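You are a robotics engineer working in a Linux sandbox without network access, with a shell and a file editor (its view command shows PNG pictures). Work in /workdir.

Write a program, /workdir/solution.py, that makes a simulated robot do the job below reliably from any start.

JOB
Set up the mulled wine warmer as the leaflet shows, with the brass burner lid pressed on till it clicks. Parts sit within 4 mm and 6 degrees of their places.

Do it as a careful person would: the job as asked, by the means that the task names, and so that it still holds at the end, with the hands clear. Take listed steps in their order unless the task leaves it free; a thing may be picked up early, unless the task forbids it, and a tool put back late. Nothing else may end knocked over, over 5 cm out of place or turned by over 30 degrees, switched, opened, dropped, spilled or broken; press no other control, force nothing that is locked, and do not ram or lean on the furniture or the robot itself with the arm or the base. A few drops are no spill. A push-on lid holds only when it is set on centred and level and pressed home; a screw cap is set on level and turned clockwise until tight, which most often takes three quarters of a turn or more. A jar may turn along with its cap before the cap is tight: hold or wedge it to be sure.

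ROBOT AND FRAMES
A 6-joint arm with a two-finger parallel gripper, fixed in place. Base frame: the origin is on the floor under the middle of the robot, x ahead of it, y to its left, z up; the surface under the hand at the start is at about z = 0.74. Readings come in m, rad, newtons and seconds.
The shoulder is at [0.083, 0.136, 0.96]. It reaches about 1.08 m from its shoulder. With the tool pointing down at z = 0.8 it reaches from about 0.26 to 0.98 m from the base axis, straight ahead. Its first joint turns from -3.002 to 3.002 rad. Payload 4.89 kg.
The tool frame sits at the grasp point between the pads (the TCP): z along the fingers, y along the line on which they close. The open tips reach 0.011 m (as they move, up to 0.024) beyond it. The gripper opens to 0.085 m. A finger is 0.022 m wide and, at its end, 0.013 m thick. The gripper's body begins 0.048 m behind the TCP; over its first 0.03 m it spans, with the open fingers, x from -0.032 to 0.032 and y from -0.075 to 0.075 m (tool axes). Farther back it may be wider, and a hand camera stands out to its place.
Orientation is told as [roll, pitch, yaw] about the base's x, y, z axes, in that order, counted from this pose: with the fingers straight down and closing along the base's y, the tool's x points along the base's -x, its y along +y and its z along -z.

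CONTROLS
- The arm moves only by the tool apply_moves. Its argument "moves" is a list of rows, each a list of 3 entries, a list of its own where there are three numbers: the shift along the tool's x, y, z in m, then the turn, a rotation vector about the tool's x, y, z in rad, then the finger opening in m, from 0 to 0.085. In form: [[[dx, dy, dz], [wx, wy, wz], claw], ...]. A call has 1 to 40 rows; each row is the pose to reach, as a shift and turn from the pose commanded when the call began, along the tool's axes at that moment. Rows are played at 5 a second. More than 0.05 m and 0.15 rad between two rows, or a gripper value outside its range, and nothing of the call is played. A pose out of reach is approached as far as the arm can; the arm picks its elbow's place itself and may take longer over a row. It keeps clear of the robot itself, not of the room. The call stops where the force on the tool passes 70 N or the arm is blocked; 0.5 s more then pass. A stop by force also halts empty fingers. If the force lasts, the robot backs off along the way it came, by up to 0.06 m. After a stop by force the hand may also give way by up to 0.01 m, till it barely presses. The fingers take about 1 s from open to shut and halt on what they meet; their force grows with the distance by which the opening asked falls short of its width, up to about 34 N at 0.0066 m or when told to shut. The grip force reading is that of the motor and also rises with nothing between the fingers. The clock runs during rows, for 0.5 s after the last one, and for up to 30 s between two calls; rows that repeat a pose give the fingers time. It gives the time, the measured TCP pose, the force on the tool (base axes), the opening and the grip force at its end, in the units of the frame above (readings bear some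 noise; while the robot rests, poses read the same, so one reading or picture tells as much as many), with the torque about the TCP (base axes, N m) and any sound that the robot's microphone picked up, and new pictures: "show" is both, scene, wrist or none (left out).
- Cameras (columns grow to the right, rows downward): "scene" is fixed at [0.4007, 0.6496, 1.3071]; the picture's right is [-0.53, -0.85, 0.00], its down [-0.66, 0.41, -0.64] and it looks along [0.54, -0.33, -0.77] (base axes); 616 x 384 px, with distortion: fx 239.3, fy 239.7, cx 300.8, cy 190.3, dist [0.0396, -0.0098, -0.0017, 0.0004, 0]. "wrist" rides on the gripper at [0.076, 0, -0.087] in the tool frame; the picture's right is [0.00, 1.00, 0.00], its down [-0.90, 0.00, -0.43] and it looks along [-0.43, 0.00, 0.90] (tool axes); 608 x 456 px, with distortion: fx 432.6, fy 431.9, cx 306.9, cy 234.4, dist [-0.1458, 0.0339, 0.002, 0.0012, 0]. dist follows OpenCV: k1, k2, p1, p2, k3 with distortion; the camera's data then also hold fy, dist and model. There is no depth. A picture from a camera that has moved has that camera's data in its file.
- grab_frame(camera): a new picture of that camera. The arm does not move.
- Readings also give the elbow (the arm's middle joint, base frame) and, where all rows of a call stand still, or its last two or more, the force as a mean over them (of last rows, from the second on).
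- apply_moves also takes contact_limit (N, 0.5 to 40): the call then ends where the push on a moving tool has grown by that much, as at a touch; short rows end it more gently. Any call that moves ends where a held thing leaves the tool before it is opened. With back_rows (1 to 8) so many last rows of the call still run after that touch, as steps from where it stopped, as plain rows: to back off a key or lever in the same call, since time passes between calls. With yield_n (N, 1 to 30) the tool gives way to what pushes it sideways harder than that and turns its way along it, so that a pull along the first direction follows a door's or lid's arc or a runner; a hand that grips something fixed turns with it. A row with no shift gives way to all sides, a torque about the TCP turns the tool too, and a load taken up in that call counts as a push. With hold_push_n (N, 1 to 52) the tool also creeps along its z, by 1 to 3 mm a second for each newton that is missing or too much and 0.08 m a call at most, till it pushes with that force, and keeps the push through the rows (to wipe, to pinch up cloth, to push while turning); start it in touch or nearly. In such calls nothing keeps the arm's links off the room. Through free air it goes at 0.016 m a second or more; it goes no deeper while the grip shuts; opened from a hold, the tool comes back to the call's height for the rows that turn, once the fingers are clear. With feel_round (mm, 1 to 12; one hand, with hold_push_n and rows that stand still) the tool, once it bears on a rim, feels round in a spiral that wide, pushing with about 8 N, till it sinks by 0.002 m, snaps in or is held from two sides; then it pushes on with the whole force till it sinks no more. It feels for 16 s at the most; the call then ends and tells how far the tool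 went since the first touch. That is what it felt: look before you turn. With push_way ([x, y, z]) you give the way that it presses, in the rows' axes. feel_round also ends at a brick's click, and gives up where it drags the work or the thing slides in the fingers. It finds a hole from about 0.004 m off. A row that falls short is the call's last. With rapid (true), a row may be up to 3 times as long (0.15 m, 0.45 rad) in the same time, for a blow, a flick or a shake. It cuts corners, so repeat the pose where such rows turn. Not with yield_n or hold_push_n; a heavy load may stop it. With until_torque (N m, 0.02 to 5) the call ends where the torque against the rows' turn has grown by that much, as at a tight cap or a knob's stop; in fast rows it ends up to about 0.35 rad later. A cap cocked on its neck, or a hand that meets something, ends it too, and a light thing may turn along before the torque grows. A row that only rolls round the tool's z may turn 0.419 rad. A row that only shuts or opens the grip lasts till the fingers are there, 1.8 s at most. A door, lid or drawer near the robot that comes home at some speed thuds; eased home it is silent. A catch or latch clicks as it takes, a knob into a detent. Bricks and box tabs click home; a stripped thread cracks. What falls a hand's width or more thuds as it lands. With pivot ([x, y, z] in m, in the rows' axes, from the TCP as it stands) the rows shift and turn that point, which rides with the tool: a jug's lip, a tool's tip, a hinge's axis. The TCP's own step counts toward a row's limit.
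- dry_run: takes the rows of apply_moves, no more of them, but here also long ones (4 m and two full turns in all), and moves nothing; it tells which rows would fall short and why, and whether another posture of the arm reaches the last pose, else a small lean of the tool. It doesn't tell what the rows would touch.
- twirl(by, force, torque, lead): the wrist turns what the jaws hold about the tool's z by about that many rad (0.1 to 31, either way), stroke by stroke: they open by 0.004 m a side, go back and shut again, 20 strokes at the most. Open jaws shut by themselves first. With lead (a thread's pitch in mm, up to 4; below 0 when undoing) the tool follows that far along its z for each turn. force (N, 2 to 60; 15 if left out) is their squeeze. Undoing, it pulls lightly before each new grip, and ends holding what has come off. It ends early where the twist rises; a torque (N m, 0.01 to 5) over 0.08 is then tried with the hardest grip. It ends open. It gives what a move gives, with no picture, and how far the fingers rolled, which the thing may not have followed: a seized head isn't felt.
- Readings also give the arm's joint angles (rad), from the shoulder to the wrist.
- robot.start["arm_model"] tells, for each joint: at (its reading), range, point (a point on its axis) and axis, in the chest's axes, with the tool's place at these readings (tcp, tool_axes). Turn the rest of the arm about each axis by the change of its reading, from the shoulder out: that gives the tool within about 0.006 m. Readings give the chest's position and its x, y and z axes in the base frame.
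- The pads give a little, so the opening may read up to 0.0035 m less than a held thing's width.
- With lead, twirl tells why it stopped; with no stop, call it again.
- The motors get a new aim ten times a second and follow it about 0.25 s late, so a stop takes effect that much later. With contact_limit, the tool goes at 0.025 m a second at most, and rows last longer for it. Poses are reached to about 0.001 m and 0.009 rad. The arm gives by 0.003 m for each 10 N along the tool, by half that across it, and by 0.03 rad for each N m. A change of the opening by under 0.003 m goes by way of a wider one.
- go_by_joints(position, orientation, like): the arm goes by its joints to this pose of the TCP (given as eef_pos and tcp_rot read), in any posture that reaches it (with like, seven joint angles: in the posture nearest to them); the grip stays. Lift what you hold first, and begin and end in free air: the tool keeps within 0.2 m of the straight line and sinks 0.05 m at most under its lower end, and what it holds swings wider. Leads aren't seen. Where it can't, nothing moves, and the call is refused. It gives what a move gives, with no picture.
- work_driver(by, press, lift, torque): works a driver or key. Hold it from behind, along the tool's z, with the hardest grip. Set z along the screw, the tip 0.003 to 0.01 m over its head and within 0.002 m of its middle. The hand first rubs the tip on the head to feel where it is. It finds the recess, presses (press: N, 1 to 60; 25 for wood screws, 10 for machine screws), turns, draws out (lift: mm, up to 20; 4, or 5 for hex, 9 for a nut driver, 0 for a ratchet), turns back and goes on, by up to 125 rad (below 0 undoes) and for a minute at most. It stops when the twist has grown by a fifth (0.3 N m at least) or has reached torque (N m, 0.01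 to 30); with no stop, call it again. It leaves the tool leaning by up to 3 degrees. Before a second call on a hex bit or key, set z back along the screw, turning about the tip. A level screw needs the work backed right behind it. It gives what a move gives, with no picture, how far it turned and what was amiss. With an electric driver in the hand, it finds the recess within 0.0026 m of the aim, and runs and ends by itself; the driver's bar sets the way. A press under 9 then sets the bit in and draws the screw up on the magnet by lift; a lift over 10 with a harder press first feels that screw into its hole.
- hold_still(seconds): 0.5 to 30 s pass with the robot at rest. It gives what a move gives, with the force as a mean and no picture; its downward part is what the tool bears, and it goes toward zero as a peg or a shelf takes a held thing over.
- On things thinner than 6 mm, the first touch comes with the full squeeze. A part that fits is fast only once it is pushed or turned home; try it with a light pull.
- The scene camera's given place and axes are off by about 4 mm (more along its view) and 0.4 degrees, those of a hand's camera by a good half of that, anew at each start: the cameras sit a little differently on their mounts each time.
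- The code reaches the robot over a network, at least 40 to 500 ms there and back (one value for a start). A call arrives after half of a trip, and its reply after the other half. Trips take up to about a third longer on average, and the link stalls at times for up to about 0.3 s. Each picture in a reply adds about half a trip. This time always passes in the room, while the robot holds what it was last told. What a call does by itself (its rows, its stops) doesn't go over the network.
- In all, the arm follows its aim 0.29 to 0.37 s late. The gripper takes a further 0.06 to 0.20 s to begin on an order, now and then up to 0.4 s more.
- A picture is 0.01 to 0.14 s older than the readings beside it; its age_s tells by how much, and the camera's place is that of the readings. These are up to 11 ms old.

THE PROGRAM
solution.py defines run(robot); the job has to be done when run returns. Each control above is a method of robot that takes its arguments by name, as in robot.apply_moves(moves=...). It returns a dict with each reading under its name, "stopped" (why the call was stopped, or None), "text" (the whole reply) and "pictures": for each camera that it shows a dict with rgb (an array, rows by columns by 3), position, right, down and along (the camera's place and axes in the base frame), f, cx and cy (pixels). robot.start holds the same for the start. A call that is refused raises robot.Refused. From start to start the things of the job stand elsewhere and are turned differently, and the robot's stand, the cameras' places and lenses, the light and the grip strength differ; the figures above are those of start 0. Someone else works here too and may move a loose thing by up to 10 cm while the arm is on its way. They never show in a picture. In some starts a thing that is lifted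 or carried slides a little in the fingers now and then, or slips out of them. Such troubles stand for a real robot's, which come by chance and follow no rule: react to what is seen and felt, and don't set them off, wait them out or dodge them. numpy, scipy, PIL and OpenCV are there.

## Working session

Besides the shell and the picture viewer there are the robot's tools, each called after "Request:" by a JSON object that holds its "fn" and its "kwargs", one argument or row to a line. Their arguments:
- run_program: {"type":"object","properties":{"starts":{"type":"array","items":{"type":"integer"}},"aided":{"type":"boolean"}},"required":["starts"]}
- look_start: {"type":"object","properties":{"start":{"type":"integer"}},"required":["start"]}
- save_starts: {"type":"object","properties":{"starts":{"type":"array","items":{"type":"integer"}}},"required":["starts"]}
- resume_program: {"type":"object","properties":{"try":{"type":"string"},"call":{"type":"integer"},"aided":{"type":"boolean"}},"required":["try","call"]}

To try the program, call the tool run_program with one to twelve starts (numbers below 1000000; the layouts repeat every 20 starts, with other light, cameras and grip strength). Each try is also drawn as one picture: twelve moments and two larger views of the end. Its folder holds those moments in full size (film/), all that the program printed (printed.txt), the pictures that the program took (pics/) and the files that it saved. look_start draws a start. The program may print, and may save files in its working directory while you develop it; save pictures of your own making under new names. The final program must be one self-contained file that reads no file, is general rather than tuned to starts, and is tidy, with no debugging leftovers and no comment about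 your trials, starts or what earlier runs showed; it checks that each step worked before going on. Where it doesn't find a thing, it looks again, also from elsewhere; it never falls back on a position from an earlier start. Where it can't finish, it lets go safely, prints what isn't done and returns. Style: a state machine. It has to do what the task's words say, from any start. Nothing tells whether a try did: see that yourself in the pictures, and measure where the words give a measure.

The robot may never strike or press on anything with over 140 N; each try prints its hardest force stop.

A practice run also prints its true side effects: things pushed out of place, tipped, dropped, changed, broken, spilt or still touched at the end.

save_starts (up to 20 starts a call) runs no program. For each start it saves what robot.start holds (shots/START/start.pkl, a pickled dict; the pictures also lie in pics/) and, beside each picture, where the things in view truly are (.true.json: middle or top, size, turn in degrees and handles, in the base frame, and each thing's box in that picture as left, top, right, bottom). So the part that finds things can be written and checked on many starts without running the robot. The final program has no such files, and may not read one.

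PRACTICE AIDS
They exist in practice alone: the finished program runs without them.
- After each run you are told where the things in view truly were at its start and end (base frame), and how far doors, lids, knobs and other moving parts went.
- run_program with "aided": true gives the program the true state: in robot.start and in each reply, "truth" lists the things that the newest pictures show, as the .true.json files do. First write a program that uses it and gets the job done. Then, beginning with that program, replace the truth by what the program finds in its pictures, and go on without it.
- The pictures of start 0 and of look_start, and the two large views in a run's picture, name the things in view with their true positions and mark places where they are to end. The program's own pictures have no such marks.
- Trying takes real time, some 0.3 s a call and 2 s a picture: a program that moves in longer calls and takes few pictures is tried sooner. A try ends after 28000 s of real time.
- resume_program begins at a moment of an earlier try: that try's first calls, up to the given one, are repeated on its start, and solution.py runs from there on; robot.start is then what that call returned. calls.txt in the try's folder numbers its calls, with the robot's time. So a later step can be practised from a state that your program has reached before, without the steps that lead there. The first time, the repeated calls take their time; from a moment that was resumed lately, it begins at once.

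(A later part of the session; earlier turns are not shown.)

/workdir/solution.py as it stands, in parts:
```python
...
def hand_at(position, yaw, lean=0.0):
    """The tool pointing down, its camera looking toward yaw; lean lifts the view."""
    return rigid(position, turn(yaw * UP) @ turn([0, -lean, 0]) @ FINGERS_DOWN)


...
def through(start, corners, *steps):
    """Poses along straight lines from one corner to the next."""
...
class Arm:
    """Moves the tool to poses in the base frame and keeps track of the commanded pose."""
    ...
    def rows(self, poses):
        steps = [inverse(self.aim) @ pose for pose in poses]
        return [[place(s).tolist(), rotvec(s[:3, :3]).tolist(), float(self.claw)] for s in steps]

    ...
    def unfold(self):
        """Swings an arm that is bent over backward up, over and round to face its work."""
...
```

Request:
{"fn": "run_program", "kwargs": {
  "starts": [322,324,325,326],
  "aided": true
}}

```text
start 322: the program ran to its end; ended at 1049 s after 429 calls; force stops 0; side effects: none; picture: runs/033_start322/film.png
truly, at the start (base frame, m): iron warmer stand middle [0.46, -0.315, 0.825], turned -70.0 degrees; fuel cup middle [0.532, -0.521, 0.757], turned -125.0 degrees; copper kettle middle [0.714, -0.186, 0.784], turned 172.0 degrees; spice basket middle [0.298, -0.653, 0.769], turned -130.0 degrees; sugar cradle middle [0.43, -0.813, 0.748], turned 128.0 degrees; sugar loaf middle [0.451, -0.547, 0.791], turned -126.0 degrees; brass burner lid middle [0.349, -0.423, 0.751], turned 143.0 degrees
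truly, at the end (base frame, m): iron warmer stand middle [0.46, -0.315, 0.825], turned -70.0 degrees; copper kettle middle [0.46, -0.315, 0.857], turned 110.0 degrees; spice basket middle [0.46, -0.316, 0.846], turned -149.0 degrees; sugar cradle middle [0.46, -0.315, 0.902], turned 109.0 degrees; sugar loaf middle [0.46, -0.316, 0.947], turned -138.0 degrees
The cup was turned over (induced).
The basket was turned over (induced).
The fingers didn't shut on the basket as they should.
The basket was set down for a new hold.
The cradle was turned over (induced).
The arm didn't get where it was sent.
The cradle was set down for a new hold.
The cradle was set down for a new hold.
The cradle was set down for a new hold.
The loaf was turned over (induced).
The loaf was set down for a new hold.
The mulled wine warmer is set up.

start 324: the program ran to its end; ended at 1209 s after 462 calls; force stops 0; side effects: none; picture: runs/033_start324/film.png
truly, at the start (base frame, m): iron warmer stand middle [0.532, -0.439, 0.825], turned -149.0 degrees; fuel cup middle [0.356, -0.4, 0.757], turned -93.0 degrees; copper kettle middle [0.718, -0.223, 0.784], turned 87.0 degrees; spice basket middle [0.205, -0.44, 0.769], turned -16.0 degrees; sugar cradle middle [0.318, -0.592, 0.748], turned -146.0 degrees; sugar loaf middle [0.533, -0.816, 0.791], turned 83.0 degrees; brass burner lid middle [0.241, -0.761, 0.751], turned 84.0 degrees
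truly, at the end (base frame, m): iron warmer stand middle [0.532, -0.439, 0.825], turned -149.0 degrees; copper kettle middle [0.532, -0.438, 0.857], turned 30.0 degrees; spice basket middle [0.532, -0.44, 0.846], turned 30.0 degrees; sugar cradle middle [0.533, -0.439, 0.902], turned -150.0 degrees; sugar loaf middle [0.533, -0.44, 0.947], turned -50.0 degrees; leaflet middle [0.766, -0.647, 0.873], turned -146.0 degrees
The cup was turned over (induced).
The cup was set down for a new hold.
The cup was set down for a new hold.
The basket was turned over (induced).
The basket was set down for a new hold.
The basket was set down for a new hold.
The cradle was turned over (induced).
The cradle was set down for a new hold.
The loaf was turned over (induced).
The loaf was set down for a new hold.
The mulled wine warmer is set up.

start 325: the program ran to its end; ended at 613 s after 218 calls; force stops 0; side effects: none; picture: runs/033_start325/film.png
truly, at the start (base frame, m): iron warmer stand middle [0.291, -0.568, 0.825], turned -66.0 degrees; fuel cup middle [0.11, -0.388, 0.757], turned 154.0 degrees; copper kettle middle [0.56, -0.489, 0.784], turned -139.0 degrees; spice basket middle [0.099, -0.747, 0.769], turned 27.0 degrees; sugar cradle middle [0.025, -0.633, 0.748], turned 157.0 degrees; sugar loaf middle [-0.123, -0.765, 0.791], turned -18.0 degrees; brass burner lid middle [0.057, -0.504, 0.751], turned 77.0 degrees
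truly, at the end (base frame, m): iron warmer stand middle [0.291, -0.568, 0.825], turned -66.0 degrees; copper kettle middle [0.29, -0.568, 0.857], turned -66.0 degrees; spice basket middle [0.095, -0.468, 0.76], turned -60.0 degrees; sugar cradle middle [0.025, -0.633, 0.748], turned 157.0 degrees; sugar loaf middle [-0.123, -0.765, 0.791], turned -18.0 degrees
The cup isn't between the fingers.
The cup has moved.
The arm didn't get where it was sent.
The cup needs another hold.
The arm didn't get where it was sent.
The basket slipped out of the fingers.
The basket was set down for a new hold.
The arm didn't get where it was sent.
The arm didn't get where it was sent.
The arm didn't get where it was sent.
The arm didn't get where it was sent.
The arm didn't get where it was sent.
The arm didn't get where it was sent.
The arm didn't get where it was sent.
The arm didn't get where it was sent.
Not done: the spice basket in the kettle's ring; the sugar cradle across the kettle; the sugar loaf in the cradle.

start 326: the program ran to its end; ended at 1296 s after 526 calls; force stops 0; side effects: none; picture: runs/033_start326/film.png
truly, at the start (base frame, m): iron warmer stand middle [0.542, -0.333, 0.825], turned -39.0 degrees; fuel cup middle [0.386, -0.435, 0.757], turned -47.0 degrees; copper kettle middle [0.768, -0.192, 0.784], turned 66.0 degrees; spice basket middle [0.315, -0.497, 0.769], turned -136.0 degrees; sugar cradle middle [0.315, -0.627, 0.748], turned 37.0 degrees; sugar loaf middle [0.568, -0.533, 0.791], turned -27.0 degrees; brass burner lid middle [0.47, -0.658, 0.751], turned 141.0 degrees
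truly, at the end (base frame, m): iron warmer stand middle [0.542, -0.333, 0.825], turned -39.0 degrees; fuel cup middle [0.543, -0.332, 0.767], turned 92.0 degrees; copper kettle middle [0.542, -0.332, 0.857], turned 141.0 degrees; spice basket middle [0.543, -0.331, 0.846], turned -123.0 degrees; sugar cradle middle [0.542, -0.331, 0.902], turned 141.0 degrees; sugar loaf middle [0.543, -0.331, 0.947], turned -43.0 degrees; leaflet middle [0.813, -0.535, 0.873], turned -135.0 degrees
The cup was turned over (induced).
The cup met something on the table.
The cup was set down for a new hold.
The cup was set down for a new hold.
The basket was turned over (induced).
The basket was set down for a new hold.
The basket was set down for a new hold.
The cradle was turned over (induced).
The arm didn't get where it was sent.
The cradle was set down for a new hold.
The cradle was set down for a new hold.
The cradle was set down for a new hold.
The arm didn't get where it was sent.
The loaf was turned over (induced).
The loaf was set down for a new hold.
The mulled wine warmer is set up.
```

```bash
cd /workdir; for s in 322 325 326; do echo "--- $s"; grep -E "SHORT|STOP|shut on|met some" runs/033_start$s/log.txt | sed 's/joints allow.*//; s/F=.*g=[0-9.]* //' | cut -c1-270 | head -7; done; grep -hE "GRASP (cup|bask|crad|loaf)|FORCED|shut on|met some" runs/033_start32[26]/log.txt | cut -c1-80 | tr '\n' ';' | sed 's/  */ /g; s/GRASP//g'
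```

```text
--- 322
   #61 apply_moves n=16 {'contact_limit': 3.5} t=157.1 p=[0.4599, -0.3156, 0.7854] r=[0.002, 0.0, -0.443]  STOP stopped in row 12: the force on the tool changed by as much as was asked; the commanded pose now lies on the r  
   #86 apply_moves n=16 {'contact_limit': 3.5} t=203.3 p=[0.4592, -0.3159, 0.8189] r=[-0.01, -0.004, -0.44]  STOP stopped in row 8: the force on the tool changed by as much as was asked; the commanded pose now lies on the ro  
   #115 apply_moves n=30 {'contact_limit': 6.0} t=262.1 p=[0.4086, -0.2899, 0.8864] r=[0.021, -0.005, -2.01]  STOP stopped in row 29: the force on the tool changed by as much as was asked; the commanded pose now lies on the r  
!! TROUBLE The fingers didn't shut on the basket as they should
   #175 apply_moves n=15 {'contact_limit': 3.5} t=417.6 p=[0.3095, -0.6506, 0.7783] r=[0.009, -0.773, -1.589]  STOP stopped in row 13: the force on the tool changed by as much as was asked; the commanded pose now lies on the r  
   #211 apply_moves n=16 {'contact_limit': 3.5} t=491.7 p=[0.46, -0.3156, 0.8808] r=[0.005, -0.005, -0.951]  STOP stopped in row 13: the force on the tool changed by as much as was asked; the commanded pose now lies on the r  
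   #245 apply_moves n=27 {'contact_limit': 15} t=592.2 p=[0.2701, -0.6353, 0.9919] r=[0.0, 0.897, -1.93]  STOP stopped in row 24: the arm was blocked (forearm on something outside); the commanded pose is now the measured   
--- 325
   #39 apply_moves n=17  t=118.8 p=[0.1728, -0.4235, 0.831] r=[0.061, 0.737, -2.559] [-1.902, 0.34, 0.0, 2.082, 1.834, 1.096, 0.534]   SHORT m can: row 13 (row 13: the arm would meet the robot's body; short by 0.003 m and 0.035 rad) 
   #41 apply_moves n=4  t=121.5 p=[0.1729, -0.4233, 0.8295] r=[0.061, 0.735, -2.559] [-1.902, 0.342, 0.0, 2.084, 1.838, 1.096, 0.534]   SHORT arm can: row 1 (row 1: the arm would meet the robot's body; short by 0.008 m and 0.0 rad) 
   #42 apply_moves n=6 {'contact_limit': 15} t=122.7 p=[0.1729, -0.4234, 0.8296] r=[0.061, 0.735, -2.559] [-1.902, 0.342, 0.0, 2.084, 1.838, 1.096, 0.534]   SHORT arm can: row 1 (row 1: the arm would meet the robot's body; short by 0.013 m and 0.0 rad) 
   #49 apply_moves n=15 {'contact_limit': 3.5} t=147.2 p=[0.1345, -0.5669, 0.7775] r=[0.011, -0.602, -0.019]  STOP stopped in row 12: the force on the tool changed by as much as was asked; the commanded pose now lies on the r  
   #51 apply_moves n=8  t=150.7 p=[0.12, -0.5669, 0.7976] r=[0.011, -0.602, -0.019] [-1.943, 0.527, 0.0, 1.939, 2.224, 1.014, -1.997]   SHORT arm can: row 2 (row 2: the arm would meet the robot's body; short by 0.005 m and 0.0 rad) 
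   #52 apply_moves n=6 {'contact_limit': 15} t=151.9 p=[0.1201, -0.567, 0.7975] r=[0.011, -0.602, -0.019] [-1.943, 0.527, 0.0, 1.939, 2.222, 1.014, -1.997]   SHORT arm can: row 1 (row 1: the arm would meet the robot's body; short by 0.014 m and 0.0 rad) 
   #78 apply_moves n=16 {'contact_limit': 3.5} t=209.6 p=[0.2909, -0.5674, 0.7856] r=[-0.012, -0.005, -1.928]  STOP stopped in row 12: the force on the tool changed by as much as was asked; the commanded pose now lies on the r  
--- 326
   #60 apply_moves n=15 {'contact_limit': 3.5} t=195.6 p=[0.446, -0.5822, 0.7796] r=[-0.002, -0.824, -3.142]  STOP stopped in row 4: the force on the tool changed by as much as was asked; the commanded pose now lies on the ro  
!! TROUBLE The cup met something on the table
   #68 apply_moves n=15 {'contact_limit': 3.5} t=217.3 p=[0.4452, -0.5809, 0.7783] r=[0.0, -0.821, 3.141]  STOP stopped in row 5: the force on the tool changed by as much as was asked; the commanded pose now lies on the ro  
   #92 apply_moves n=15 {'contact_limit': 3.5} t=287.2 p=[0.4816, -0.4885, 0.766] r=[-0.009, 0.972, -2.623]  STOP stopped in row 11: the force on the tool changed by as much as was asked; the commanded pose now lies on the r  
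   #118 apply_moves n=16 {'contact_limit': 3.5} t=352.1 p=[0.5426, -0.3318, 0.7857] r=[-0.002, 0.003, -1.533]  STOP stopped in row 11: the force on the tool changed by as much as was asked; the commanded pose now lies on the r  
   #143 apply_moves n=16 {'contact_limit': 3.5} t=396.8 p=[0.5432, -0.3319, 0.8152] r=[0.002, 0.0, -1.555]  STOP stopped in row 11: the force on the tool changed by as much as was asked; the commanded pose now lies on the r  
   #178 apply_moves n=30 {'contact_limit': 6.0} t=460.0 p=[0.5357, -0.2752, 0.8866] r=[-0.016, -0.002, 0.119]  STOP stopped in row 28: the force on the tool changed by as much as was asked; the commanded pose now lies on the r  
  cup lean 0.60 roll -0.00 width 47.8 claw 71.8; FORCED 0;  cup lean 0.00 roll -0.00 width 47.8 claw 71.8;  basket lean 0.60 roll -0.00 width 39.7 claw 63.7; FORCED 54;  basket lean 0.00 roll 0.00 width 58.3 claw 82.3;!! TROUBLE The fingers didn't shut on the basket as they should; FORCED 28;  basket lean 0.87 roll -0.30 width 39.0 claw 63.0;  basket lean 0.00 roll 0.00 width 39.7 claw 63.7;  cradle lean 0.60 roll -0.00 width 54.7 claw 78.7; FORCED 98;  cradle lean 0.90 roll 0.00 width 23.4 claw 47.4; FORCED 146;  cradle lean 0.00 roll 0.00 width 54.7 claw 78.7; FORCED 4;  cradle lean 0.68 roll -0.00 width 54.7 claw 78.7;  cradle lean 0.90 roll -0.00 width 54.7 claw 78.7;  cradle lean 0.00 roll -0.00 width 54.7 claw 78.7;  loaf lean 0.60 roll 0.00 width 40.5 claw 64.5; FORCED 28;  loaf lean 0.87 roll 0.30 width 42.0 claw 66.0;  loaf lean 0.00 roll -0.00 width 40.5 claw 64.5;  cup lean 0.60 roll 0.00 width 47.8 claw 71.8; FORCED 0;  cup lean 0.75 roll -0.00 width 47.8 claw 71.8;!! TROUBLE The cup met something on the table; FORCED 24;  cup lean 0.66 roll -0.30 width 47.8 claw 71.8;  cup lean 0.00 roll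 0.00 width 47.8 claw 71.8;  basket lean 0.60 roll 0.00 width 39.7 claw 63.7; FORCED 54;  basket lean 0.00 roll 0.00 width 58.3 claw 82.3; FORCED 16;  basket lean 0.80 roll 0.30 width 39.0 claw 63.0;  basket lean 0.00 roll -0.00 width 39.7 claw 63.7;  cradle lean 0.60 roll 0.00 width 54.7 claw 78.7; FORCED 98;  cradle lean 0.90 roll 0.00 width 23.4 claw 47.4; FORCED 146;  cradle lean 0.00 roll -0.00 width 54.7 claw 78.7; FORCED 4;  cradle lean 0.53 roll 0.00 width 54.7 claw 78.7;  cradle lean 0.90 roll -0.00 width 54.7 claw 78.7;  cradle lean 0.00 roll 0.00 width 54.7 claw 78.7;  loaf lean 0.60 roll -0.00 width 40.5 claw 64.5; FORCED 28;  loaf lean 0.87 roll 0.30 width 42.0 claw 66.0;  loaf lean 0.00 roll -0.00 width 40.5 claw 64.5;
```

```bash
cd /workdir; grep -v settle runs/033_start325/log.txt | tail -52 | sed 's/joints allow.*//; s/F=.*g=[0-9.]* //' | cut -c1-230 | head -24; grep -h "would meet" runs/0[123]*/log.txt | sed 's/.*g=[0-9.]* \[/[/; s/SHORT.*(row [0-9]*:/ /; s/; short.*//' | sort | uniq -c | sort -k2 | head -40;  sed -n '/== back_off cradle/,+2p' runs/033_start322/log.txt | cut -c1-200; grep -B3 "was blocked" runs/033_start32[26]/log.txt | sed 's/joints allow.*//' | cut -c1-260
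```

```text
!! TROUBLE The arm didn't get where it was sent
== back_off basket call 196 cpu 117
   #197 apply_moves n=6 {'contact_limit': 15} t=535.0 p=[0.1462, -0.4651, 1.0258] r=[0.005, 0.002, 2.639]    
== approach basket call 197 cpu 117
   GRASP basket lean 0.67 roll 0.00 width 39.0 claw 63.0
   #198 apply_moves n=40 {'contact_limit': 15} t=541.4 p=[0.065, -0.4972, 1.0252] r=[-0.023, -0.342, -1.525] [-1.881, -0.138, 0.0, 2.129, 2.32, 1.475, -0.337]   SHORT m can: row 20 (row 20: the arm would meet the robot's body; sho
   #199 apply_moves n=17  t=545.9 p=[0.1458, -0.4666, 1.0256] r=[0.0, 0.002, 2.63]    
!! TROUBLE The arm didn't get where it was sent
== back_off basket call 199 cpu 118
   #200 apply_moves n=6 {'contact_limit': 15} t=549.8 p=[0.1444, -0.4667, 1.0908] r=[-0.002, 0.002, 2.634]    
== approach basket call 200 cpu 118
   GRASP basket lean 0.38 roll 0.00 width 39.0 claw 63.0
   #201 apply_moves n=40  t=556.8 p=[0.0705, -0.491, 1.0901] r=[-0.012, -0.243, -0.984] [-1.922, -0.15, 0.0, 1.902, 1.906, 1.384, -0.922]   SHORT m can: row 24 (row 24: the arm would meet the robot's body; short by 0.003 m and 0.1
   #202 apply_moves n=22  t=562.3 p=[0.1461, -0.4656, 1.0901] r=[-0.003, -0.002, 2.639]    
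!! TROUBLE The arm didn't get where it was sent
== back_off basket call 202 cpu 120
   #203 apply_moves n=6 {'contact_limit': 15} t=566.1 p=[0.1465, -0.4652, 1.1547] r=[-0.003, -0.002, 2.641]    
== approach basket call 203 cpu 120
   GRASP basket lean 0.75 roll 0.00 width 39.0 claw 63.0
   #204 apply_moves n=20 {'contact_limit': 15} t=572.2 p=[0.0664, -0.4977, 1.1561] r=[0.023, 0.353, 3.117] [-2.0, -0.031, 0.0, 1.576, 1.422, 1.239, 1.148]   SHORT arm can: row 7 (row 7: the arm would meet the robot's body; short b
   #205 apply_moves n=5  t=574.3 p=[0.1443, -0.4667, 1.1542] r=[0.003, 0.002, 2.642]    
!! TROUBLE The arm didn't get where it was sent
== back_off basket call 205 cpu 121
   #206 apply_moves n=6 {'contact_limit': 15} t=578.2 p=[0.1454, -0.4666, 1.2179] r=[0.003, 0.002, 2.642]    
      1    #111 apply_moves n=6  t=181.8 p=[0.2672, -0.5359, 1.1609] r=[0.051, -0.227, -0.588] F=[-0.4, 1.2, -0.4] op=0.0852     the arm would meet the robot's body
      1    #113 apply_moves n=8  t=183.4 p=[0.2672, -0.536, 1.161] r=[0.051, -0.227, -0.588] F=[1.4, -0.4, 0.5] op=0.0852     the arm would meet the robot's body
      1    #115 apply_moves n=8  t=185.0 p=[0.2672, -0.536, 1.161] r=[0.051, -0.227, -0.588] F=[0.1, -0.2, 0.1] op=0.0852     the arm would meet the robot's body
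      1    #117 apply_moves n=8  t=186.7 p=[0.2672, -0.536, 1.161] r=[0.051, -0.227, -0.588] F=[0.3, 0.0, 0.7] op=0.0852     the arm would meet the robot's body
      1    #119 apply_moves n=8  t=188.3 p=[0.2672, -0.536, 1.161] r=[0.051, -0.227, -0.588] F=[0.1, -0.4, -0.1] op=0.0852     the arm would meet the robot's body
      1    #121 apply_moves n=8  t=190.0 p=[0.2672, -0.536, 1.161] r=[0.051, -0.227, -0.588] F=[0.3, -0.3, -0.4] op=0.0852     the arm would meet the robot's body
      1    #129 apply_moves n=12  t=239.8 p=[0.4356, 0.0201, 0.8598] r=[-0.003, -0.599, 0.639] F=[0.4, -0.4, 0.1] op=0.0402     the arm would meet the robot's body
      1    #13 apply_moves n=6  t=28.6 p=[0.2667, -0.5367, 1.1601] r=[0.002, -0.34, -0.551] F=[0.3, -0.1, 0.7] op=0.0852     the arm would meet the robot's body
      1    #131 apply_moves n=3  t=241.0 p=[0.4356, 0.0201, 0.8598] r=[-0.003, -0.599, 0.639] F=[0.5, -0.5, -0.2] op=0.0402     the arm would meet the robot's body
      1    #131 apply_moves n=9  t=202.6 p=[0.2638, -0.5375, 1.1609] r=[0.099, -0.117, -0.325] F=[0.1, 0.3, -0.8] op=0.0852     the arm would meet the robot's body
      1    #133 apply_moves n=4  t=246.2 p=[0.4258, 0.0255, 0.9011] r=[-0.012, -0.604, 0.533] F=[0.1, 0.6, -0.3] op=0.0402     the arm would meet the robot's body
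      1    #133 apply_moves n=8  t=204.4 p=[0.2639, -0.5374, 1.161] r=[0.099, -0.117, -0.326] F=[-0.1, 0.6, -0.7] op=0.0852     the arm would meet the robot's body
      1    #135 apply_moves n=5  t=251.3 p=[0.4249, 0.0266, 0.9004] r=[-0.014, -0.602, 0.525] F=[0.1, -0.8, -0.2] op=0.0402     the arm would meet the robot's body
      1    #135 apply_moves n=8  t=206.1 p=[0.2639, -0.5374, 1.161] r=[0.099, -0.117, -0.326] F=[-1.0, -0.8, 1.0] op=0.0852     the arm would meet the robot's body
      1    #137 apply_moves n=5  t=256.4 p=[0.4258, 0.0265, 0.8969] r=[-0.012, -0.597, 0.534] F=[0.4, -0.6, 0.6] op=0.0402     the arm would meet the robot's body
      1    #137 apply_moves n=8  t=207.8 p=[0.2639, -0.5374, 1.161] r=[0.099, -0.117, -0.326] F=[0.2, 0.4, 0.6] op=0.0852     the arm would meet the robot's body
      1    #139 apply_moves n=5  t=261.4 p=[0.4267, 0.0252, 0.8974] r=[-0.012, -0.597, 0.534] F=[0.0, -0.1, 0.0] op=0.0402     the arm would meet the robot's body
      1    #139 apply_moves n=8  t=209.4 p=[0.2639, -0.5374, 1.161] r=[0.099, -0.117, -0.326] F=[-0.9, -0.8, 0.3] op=0.0852     the arm would meet the robot's body
      1    #141 apply_moves n=5  t=266.6 p=[0.4262, 0.0268, 0.9006] r=[-0.003, -0.604, 0.524] F=[0.2, 0.7, -0.4] op=0.0402     the arm would meet the robot's body
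      1    #141 apply_moves n=8  t=211.0 p=[0.2639, -0.5374, 1.161] r=[0.099, -0.117, -0.326] F=[0.4, 0.1, -0.5] op=0.0852     the arm would meet the robot's body
      1    #143 apply_moves n=5  t=271.5 p=[0.4251, 0.0267, 0.9006] r=[-0.017, -0.599, 0.53] F=[-0.5, 0.1, -0.9] op=0.0402     the arm would meet the robot's body
      1    #145 apply_moves n=5  t=276.4 p=[0.4251, 0.0265, 0.8994] r=[-0.002, -0.604, 0.53] F=[1.1, -0.5, 0.0] op=0.0402     the arm would meet the robot's body
      1    #147 apply_moves n=5  t=281.5 p=[0.4249, 0.0263, 0.8997] r=[-0.017, -0.598, 0.531] F=[-0.2, 1.0, -0.1] op=0.0402     the arm would meet the robot's body
      1    #148 apply_moves n=4  t=283.1 p=[0.426, 0.0259, 0.8979] r=[-0.017, -0.598, 0.531] F=[-0.1, 0.1, -1.4] op=0.0402     the arm would meet the robot's body
      1    #15 apply_moves n=8  t=30.3 p=[0.2667, -0.5367, 1.1602] r=[0.003, -0.34, -0.551] F=[-0.2, -0.3, 0.0] op=0.0852     the arm would meet the robot's body
      1    #162 apply_moves n=6  t=253.5 p=[0.2602, -0.5361, 1.1601] r=[0.157, -0.011, -0.478] F=[0.4, 0.3, 0.3] op=0.0852     the arm would meet the robot's body
      1    #164 apply_moves n=8  t=255.1 p=[0.2602, -0.536, 1.1601] r=[0.157, -0.011, -0.47] F=[-0.6, -1.3, 0.1] op=0.0852     the arm would meet the robot's body
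      1    #166 apply_moves n=8  t=256.9 p=[0.2602, -0.536, 1.1601] r=[0.157, -0.011, -0.47] F=[-0.3, 0.1, 0.0] op=0.0852     the arm would meet the robot's body
      1    #168 apply_moves n=8  t=258.7 p=[0.2602, -0.536, 1.1602] r=[0.157, -0.011, -0.47] F=[-0.5, -0.4, -0.7] op=0.0852     the arm would meet the robot's body
      1    #17 apply_moves n=8  t=32.0 p=[0.2667, -0.5366, 1.1602] r=[0.003, -0.34, -0.551] F=[-0.4, -0.1, -0.8] op=0.0852     the arm would meet the robot's body
      1    #170 apply_moves n=8  t=260.5 p=[0.2602, -0.536, 1.1601] r=[0.157, -0.011, -0.47] F=[-1.0, 0.2, -0.2] op=0.0852     the arm would meet the robot's body
      1    #172 apply_moves n=8  t=262.2 p=[0.2602, -0.536, 1.1601] r=[0.157, -0.011, -0.47] F=[0.3, -0.8, 1.2] op=0.0852     the arm would meet the robot's body
      1    #187 apply_moves n=20  t=729.7 p=[0.0815, -0.4035, 1.1591] r=[-0.005, 0.0, 1.436] F=[0.4, 0.0, 0.1] op=0.0846 g=0.0     the arm would meet the robot's body
      1    #188 apply_moves n=6 {'contact_limit': 15} t=730.7 p=[0.082, -0.4033, 1.1677] r=[-0.004, 0.0, 1.438] F=[0.4, -1.1, -0.1] op=0.0846 g=0.0     the arm would meet the robot's body
      1    #19 apply_moves n=8  t=33.7 p=[0.2667, -0.5366, 1.1602] r=[0.003, -0.34, -0.551] F=[-0.5, 0.2, 0.2] op=0.0852     the arm would meet the robot's body
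      1    #203 apply_moves n=16  t=657.7 p=[0.3615, 0.2066, 1.0585] r=[-0.002, 0.707, 2.546] F=[0.4, 0.9, -0.3] op=0.0855 g=0.0     the arm would meet the robot's body
      1    #204 apply_moves n=6 {'contact_limit': 15} t=658.6 p=[0.3614, 0.2065, 1.0588] r=[-0.002, 0.707, 2.546] F=[0.4, 1.4, 0.4] op=0.0855 g=0.1     the arm would meet the robot's body
      1    #205 apply_moves n=9  t=661.8 p=[0.3614, 0.2065, 1.0588] r=[-0.002, 0.705, 2.547] F=[-0.1, -0.8, 0.1] op=0.0855 g=0.0     the arm would meet the robot's body
      1    #206 apply_moves n=6 {'contact_limit': 15} t=662.8 p=[0.3614, 0.2065, 1.0588] r=[-0.002, 0.705, 2.547] F=[0.5, -0.5, -0.2] op=0.0855 g=0.0     the arm would meet the robot's body
      1    #207 apply_moves n=9  t=665.6 p=[0.3614, 0.2065, 1.0588] r=[-0.002, 0.705, 2.547] F=[-0.8, -1.6, 0.6] op=0.0855 g=0.1     the arm would meet the robot's body
== back_off cradle call 246 cpu 137
   #247 apply_moves n=6 {'contact_limit': 15} t=600.6 p=[0.4606, -0.3152, 1.0859] r=[-0.002, 0.002, 0.34] F=[-0.8, 0.1, -0.9] op=0.0853 g=0.1    
== approach cradle call 247 cpu 137
runs/033_start322/log.txt-== approach cradle call 244 cpu 136
runs/033_start322/log.txt-   FORCED 98
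runs/033_start322/log.txt-   GRASP cradle lean 0.90 roll 0.00 width 23.4 claw 47.4
runs/033_start322/log.txt:   #245 apply_moves n=27 {'contact_limit': 15} t=592.2 p=[0.2701, -0.6353, 0.9919] r=[0.0, 0.897, -1.93] F=[-1.3, -1.3, 0.1] op=0.0853 g=0.1  STOP stopped in row 24: the arm was blocked (forearm on something outside); the commanded po
```

View /workdir/runs/033_start325/film.png

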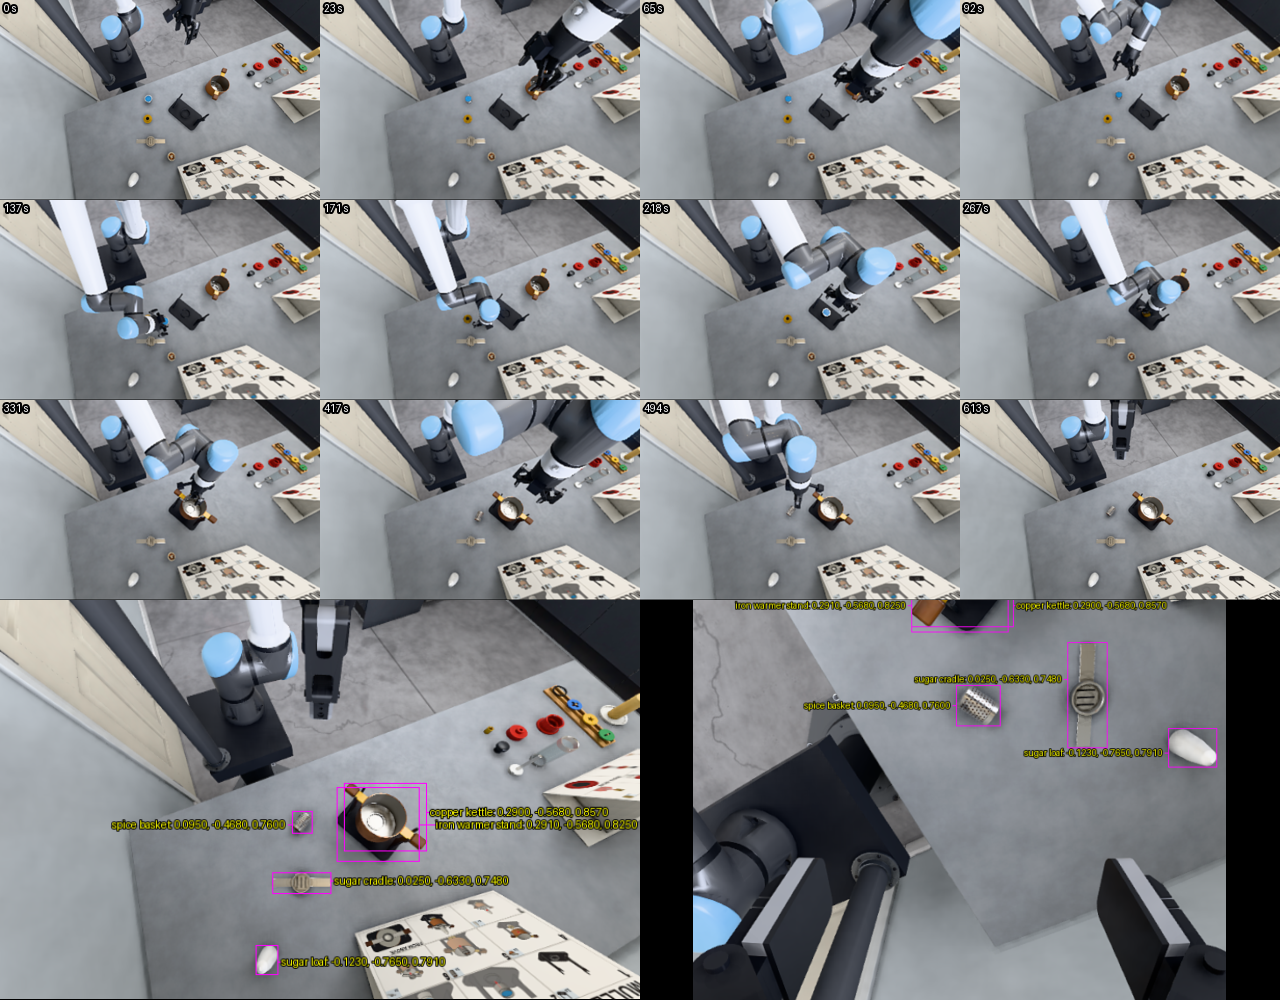

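```bash
cd /workdir; cat src/[a-g]_*.py > solution.py; cat >> solution.py <<'E'

def run(robot):
    import time
    arm = Arm(robot); arm.unfold()
    for goal in ([.2, -.5, .95], [.0, -.4, .95]):
        poses = through(arm.aim, [hand_at([.45, -.4, 1.1], -1), hand_at(goal, -1.5)], 0.1, 0.5)
        t = time.time(); r = robot.dry_run(moves=arm.rows(poses)); print(len(poses), time.time() - t, {k: v for k, v in r.items()})
E
```

```text
(no output)
```

Request:
{"fn": "run_program", "kwargs": {
  "starts": [325],
  "aided": true
}}

```text
start 325: the program ran to its end; ended at 1 s after 2 calls; force stops 0; side effects: none; picture: runs/034_start325/film.png
truly, at the start (base frame, m): iron warmer stand middle [0.291, -0.568, 0.825], turned -66.0 degrees; fuel cup middle [0.11, -0.388, 0.757], turned 154.0 degrees; copper kettle middle [0.56, -0.489, 0.784], turned -139.0 degrees; spice basket middle [0.099, -0.747, 0.769], turned 27.0 degrees; sugar cradle middle [0.025, -0.633, 0.748], turned 157.0 degrees; sugar loaf middle [-0.123, -0.765, 0.791], turned -18.0 degrees; brass burner lid middle [0.057, -0.504, 0.751], turned 77.0 degrees
truly, at the end (base frame, m): iron warmer stand middle [0.291, -0.568, 0.825], turned -66.0 degrees; fuel cup middle [0.11, -0.388, 0.757], turned 154.0 degrees; copper kettle middle [0.56, -0.489, 0.784], turned -139.0 degrees; spice basket middle [0.099, -0.747, 0.769], turned 27.0 degrees; sugar cradle middle [0.025, -0.633, 0.748], turned 157.0 degrees; sugar loaf middle [-0.123, -0.765, 0.791], turned -18.0 degrees; brass burner lid middle [0.057, -0.504, 0.751], turned 77.0 degrees
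 [0.2, 0.12, 0.17], 'yaw': -66.0, 'tilt': 0, 'foot_top_z': [0.74, 0.91]}, {'name': 'fuel cup', 'centre': [0.11, -0.388, 0.757], 'size': [0.048, 0.048, 0.034], 'yaw': 154.0, 'tilt': 0, 'foot_top_z': [0.74, 0.774]}, {'name': 'copper kettle', 'centre': [0.56, -0.489, 0.784], 'size': [0.24, 0.12, 0.089], 'yaw': -139.0, 'tilt': 0, 'foot_top_z': [0.74, 0.829]}, {'name': 'spice basket', 'centre': [0.099, -0.747, 0.769], 'size': [0.04, 0.04, 0.058], 'yaw': 27.0, 'tilt': 0, 'foot_top_z': [0.74, 0.798]}, {'name': 'sugar cradle', 'centre': [0.025, -0.633, 0.748], 'size': [0.171, 0.055, 0.017], 'yaw': 157.0, 'tilt': 0, 'foot_top_z': [0.74, 0.757]}, {'name': 'sugar loaf', 'centre': [-0.123, -0.765, 0.791], 'size': [0.046, 0.046, 0.102], 'yaw': -18.0, 'tilt': 0, 'foot_top_z': [0.74, 0.842]}, {'name': 'brass burner lid', 'centre': [0.057, -0.504, 0.751], 'size': [0.055, 0.055, 0.022], 'yaw': 77.0, 'tilt': 0, 'foot_top_z': [0.74, 0.762]}], 'pictures': {}}
8 0.3272416591644287 {'stopped': None, 'text': "would fall short: row 8 (row 8: the arm would meet the robot's body; short by 0.085 m and 0.087 rad; no clear posture reaches the last pose from here; it does with the tool turned by [0.175, 0.192, 0.0] rad about the base axes)", 'would fall short': "row 8 (row 8: the arm would meet the robot's body; short by 0.085 m and 0.087 rad; no clear posture reaches the last pose from here; it does with the tool turned by [0.175, 0.192, 0.0] rad about the base axes)", 'truth': [{'name': 'iron warmer stand', 'centre': [0.291, -0.568, 0.825], 'size': [0.2, 0.12, 0.17], 'yaw': -66.0, 'tilt': 0, 'foot_top_z': [0.74, 0.91]}, {'name': 'fuel cup', 'centre': [0.11, -0.388, 0.757], 'size': [0.048, 0.048, 0.034], 'yaw': 154.0, 'tilt': 0, 'foot_top_z': [0.74, 0.774]}, {'name': 'copper kettle', 'centre': [0.56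, -0.489, 0.784], 'size': [0.24, 0.12, 0.089], 'yaw': -139.0, 'tilt': 0, 'foot_top_z': [0.74, 0.829]}, {'name': 'spice basket', 'centre': [0.099, -0.747, 0.769], 'size': [0.04, 0.04, 0.058], 'yaw': 27.0, 'tilt': 0, 'foot_top_z': [0.74, 0.798]}, {'name': 'sugar cradle', 'centre': [0.025, -0.633, 0.748], 'size': [0.171, 0.055, 0.017], 'yaw': 157.0, 'tilt': 0, 'foot_top_z': [0.74, 0.757]}, {'name': 'sugar loaf', 'centre': [-0.123, -0.765, 0.791], 'size': [0.046, 0.046, 0.102], 'yaw': -18.0, 'tilt': 0, 'foot_top_z': [0.74, 0.842]}, {'name': 'brass burner lid', 'centre': [0.057, -0.504, 0.751], 'size': [0.055, 0.055, 0.022], 'yaw': 77.0, 'tilt': 0, 'foot_top_z': [0.74, 0.762]}], 'pictures': {}}
```

```bash
cd /workdir; head -c 300 runs/034_start325/printed.txt; echo; cat runs/034_start325/calls.txt; grep -B1 -A12 "shut on the basket" runs/033_start322/log.txt | cut -c1-200 | head -8;  grep -B4 "shut on the basket" runs/033_start322/log.txt | cut -c1-200; echo; grep -B9 "met something" runs/033_start326/log.txt | grep -v settle | cut -c1-200; grep -B3 "didn't get where" runs/033_start326/log.txt | sed 's/joints allow.*//' | cut -c1-330
```

```text
7 0.3326280117034912 {'stopped': None, 'text': 'every row is in reach', 'every row is in reach': '', 'truth': [{'name': 'iron warmer stand', 'centre': [0.291, -0.568, 0.825], 'size': [0.2, 0.12, 0.17], 'yaw': -66.0, 'tilt': 0, 'foot_top_z': [0.74, 0.91]}, {'name': 'fuel cup', 'centre': [0.11, -0.388
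1 0.3 s dry_run
2 0.8 s dry_run
   #152 apply_moves n=2  t=368.5 p=[0.3445, -0.4633, 0.7737] r=[-0.173, 0.004, -0.539] F=[0.02, 0.08, -0.11] op=0.0828 g=0.1    
!! TROUBLE The fingers didn't shut on the basket as they should
== back_off basket call 152 cpu 110
   #153 apply_moves n=6 {'contact_limit': 15} t=372.1 p=[0.3503, -0.4533, 0.8371] r=[-0.173, 0.004, -0.539] F=[0.2, 0.5, -0.6] op=0.0828 g=0.1    
== approach basket call 153 cpu 110
   FORCED 28
   GRASP basket lean 0.87 roll -0.30 width 39.0 claw 63.0
   #154 apply_moves n=21 {'contact_limit': 15} t=384.0 p=[0.3008, -0.6148, 0.9014] r=[-0.424, 0.768, -2.421] F=[-0.03, 0.12, 0.14] op=0.0854 g=0.1    
   #150 look
      settle basket 1 1.02 [ 358.6 -441.   761.2] yaw -120.7 tilt 91.5
   #151 apply_moves n=2  t=366.9 p=[0.3445, -0.4633, 0.7742] r=[-0.173, 0.004, -0.539] F=[0.08, -0.05, 0.11] op=0.0616 g=18.7    
   #152 apply_moves n=2  t=368.5 p=[0.3445, -0.4633, 0.7737] r=[-0.173, 0.004, -0.539] F=[0.02, 0.08, -0.11] op=0.0828 g=0.1    
!! TROUBLE The fingers didn't shut on the basket as they should

   HELD cup same [11.1  0.  -1.5] world [ 453.8 -582.9  803.9] yaw 179.9 tilt 89.7  TRUE [0.436, -0.583] foot 0.775 yaw -90.0 tilt 90
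   #55 apply_moves n=4  t=189.7 p=[0.4448, -0.5825, 0.7855] r=[-0.004, -0.825, -3.14] F=[-0.3, -0.7, -0.3] op=0.0477 g=5.3    
   #56 apply_moves n=2  t=190.8 p=[0.4448, -0.5829, 0.7821] r=[-0.004, -0.825, -3.14] F=[-1.2, 0.1, 0.5] op=0.0477 g=5.7    
   #57 apply_moves n=2  t=191.9 p=[0.4455, -0.5811, 0.7816] r=[0.002, -0.817, -3.138] F=[-0.3, -0.1, 1.1] op=0.0477 g=5.0    
   #58 apply_moves n=2  t=193.0 p=[0.446, -0.5827, 0.7807] r=[-0.012, -0.821, -3.13] F=[-0.1, -0.9, 0.5] op=0.0477 g=5.2    
   #59 apply_moves n=2  t=194.1 p=[0.4453, -0.5819, 0.7815] r=[0.0, -0.824, -3.142] F=[0.6, -0.3, 0.8] op=0.0477 g=5.3    
   #60 apply_moves n=15 {'contact_limit': 3.5} t=195.6 p=[0.446, -0.5822, 0.7796] r=[-0.002, -0.824, -3.142] F=[0.4, -0.5, -0.1] op=0.0477 g=5.5  STOP stopped in row 4: the force on the tool changed b
   #61 apply_moves n=3  t=196.9 p=[0.4448, -0.5812, 0.8113] r=[-0.002, -0.825, -3.142] F=[-0.2, 0.2, 0.1] op=0.0477 g=5.1    
!! TROUBLE The cup met something on the table
   GRASP cradle lean 0.90 roll 0.00 width 23.4 claw 47.4
   #321 apply_moves n=21  t=806.2 p=[0.2225, -0.4049, 1.0195] r=[0.075, 0.714, -2.946] F=[0.5, 0.3, 0.3] op=0.085 g=0.1 [-1.887, -0.148, 0.0, 2.101, 1.628, 0.92, 0.976]   SHORT m can: row 13 (row 13: the arm would meet the robot's body; short by 0.024 m and 0.07 rad) 
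   #322 apply_moves n=11  t=809.1 p=[0.5425, -0.3283, 1.0184] r=[-0.002, -0.005, -2.245] F=[-0.6, -0.3, 0.4] op=0.085 g=0.2    
!! TROUBLE The arm didn't get where it was sent
--
== search cradle call 388 cpu 281
   #389 apply_moves n=40  t=973.8 p=[0.2848, -0.4311, 0.9609] r=[-0.035, -1.21, -0.077] F=[0.0, 0.0, -1.1] op=0.0851 g=0.0 [-1.908, 0.07, 0.0, 2.323, 1.864, 0.422, -2.154]   SHORT arm can: row 6 (row 6: the arm would meet the robot's body; short by 0.014 m and 0.14 rad) 
   #390 apply_moves n=4  t=975.3 p=[0.2813, -0.4318, 0.862] r=[0.009, -1.243, -0.007] F=[-0.1, 0.2, 0.4] op=0.0851 g=0.1    
!! TROUBLE The arm didn't get where it was sent
```

```bash
cd /workdir; grep -v "settle" runs/033_start322/log.txt | sed -n '/basket was turned over/,/#150 look/p' | grep -E "FOUND|FOLLOW|GRASP" | cut -c1-170; grep -A3 "#245 " runs/033_start322/log.txt | cut -c1-500; grep -h "was blocked" runs/0*/log.txt | cut -c1-260 | tail -12; ls runs/033_start322/film runs/033_start322/pics | head -30; cat runs/033_start322/pics/*scene.json | head -c 300
```

```text
   FOUND basket [ 360.2 -437.7  774.2] yaw -125.6 tilt 101.4  TRUE [0.345, -0.466] foot 0.734 yaw 149.0 tilt 90
   GRASP basket lean 0.00 roll 0.00 width 58.3 claw 82.3
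   FOLLOW basket True [ 357.7 -437.3  776.4] yaw -124.5 tilt 98.9  TRUE [0.345, -0.466] foot 0.734 yaw 149.0 tilt 90
   FOLLOW basket True [ 358.3 -440.2  763.8] yaw -121.6 tilt 91.5  TRUE [0.345, -0.466] foot 0.734 yaw 149.0 tilt 90
   #245 apply_moves n=27 {'contact_limit': 15} t=592.2 p=[0.2701, -0.6353, 0.9919] r=[0.0, 0.897, -1.93] F=[-1.3, -1.3, 0.1] op=0.0853 g=0.1  STOP stopped in row 24: the arm was blocked (forearm on something outside); the commanded pose is now the measured   
   #246 apply_moves n=20  t=597.1 p=[0.4612, -0.3151, 1.0198] r=[-0.003, 0.003, 0.342] F=[-0.5, 0.6, -0.1] op=0.0853 g=0.2    
!! TROUBLE The arm didn't get where it was sent
== back_off cradle call 246 cpu 137
   #245 apply_moves n=27 {'contact_limit': 15} t=592.2 p=[0.2701, -0.6353, 0.9919] r=[0.0, 0.897, -1.93] F=[-1.3, -1.3, 0.1] op=0.0853 g=0.1  STOP stopped in row 24: the arm was blocked (forearm on something outside); the commanded pose is now the measured   
runs/033_start322/film:
00_0s.png
01_19s.png
02_75s.png
03_127s.png
04_164s.png
05_215s.png
06_280s.png
07_384s.png
08_480s.png
09_673s.png
10_857s.png
11_1049s.png

runs/033_start322/pics:
000_scene.json
000_scene.png
000_wrist.json
000_wrist.png
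001_scene.json
001_scene.png
004_wrist.json
004_wrist.png
006_wrist.json
006_wrist.png
009_wrist.json
009_wrist.png
011_wrist.json
011_wrist.png
014_wrist.json
{"position": [0.2202, -0.6493, 1.4669], "right": [0.9456, -0.3254, 0.0], "down": [-0.2732, -0.7938, -0.5433], "along": [0.1768, 0.5137, -0.8395], "f": 214.6, "cx": 300.8, "cy": 190.3, "fy": 214.9, "dist": [0.0396, -0.0098, -0.0017, 0.0004, 0], "model": "radial", "age_s": 0.046}{"position": [0.2202, 
```

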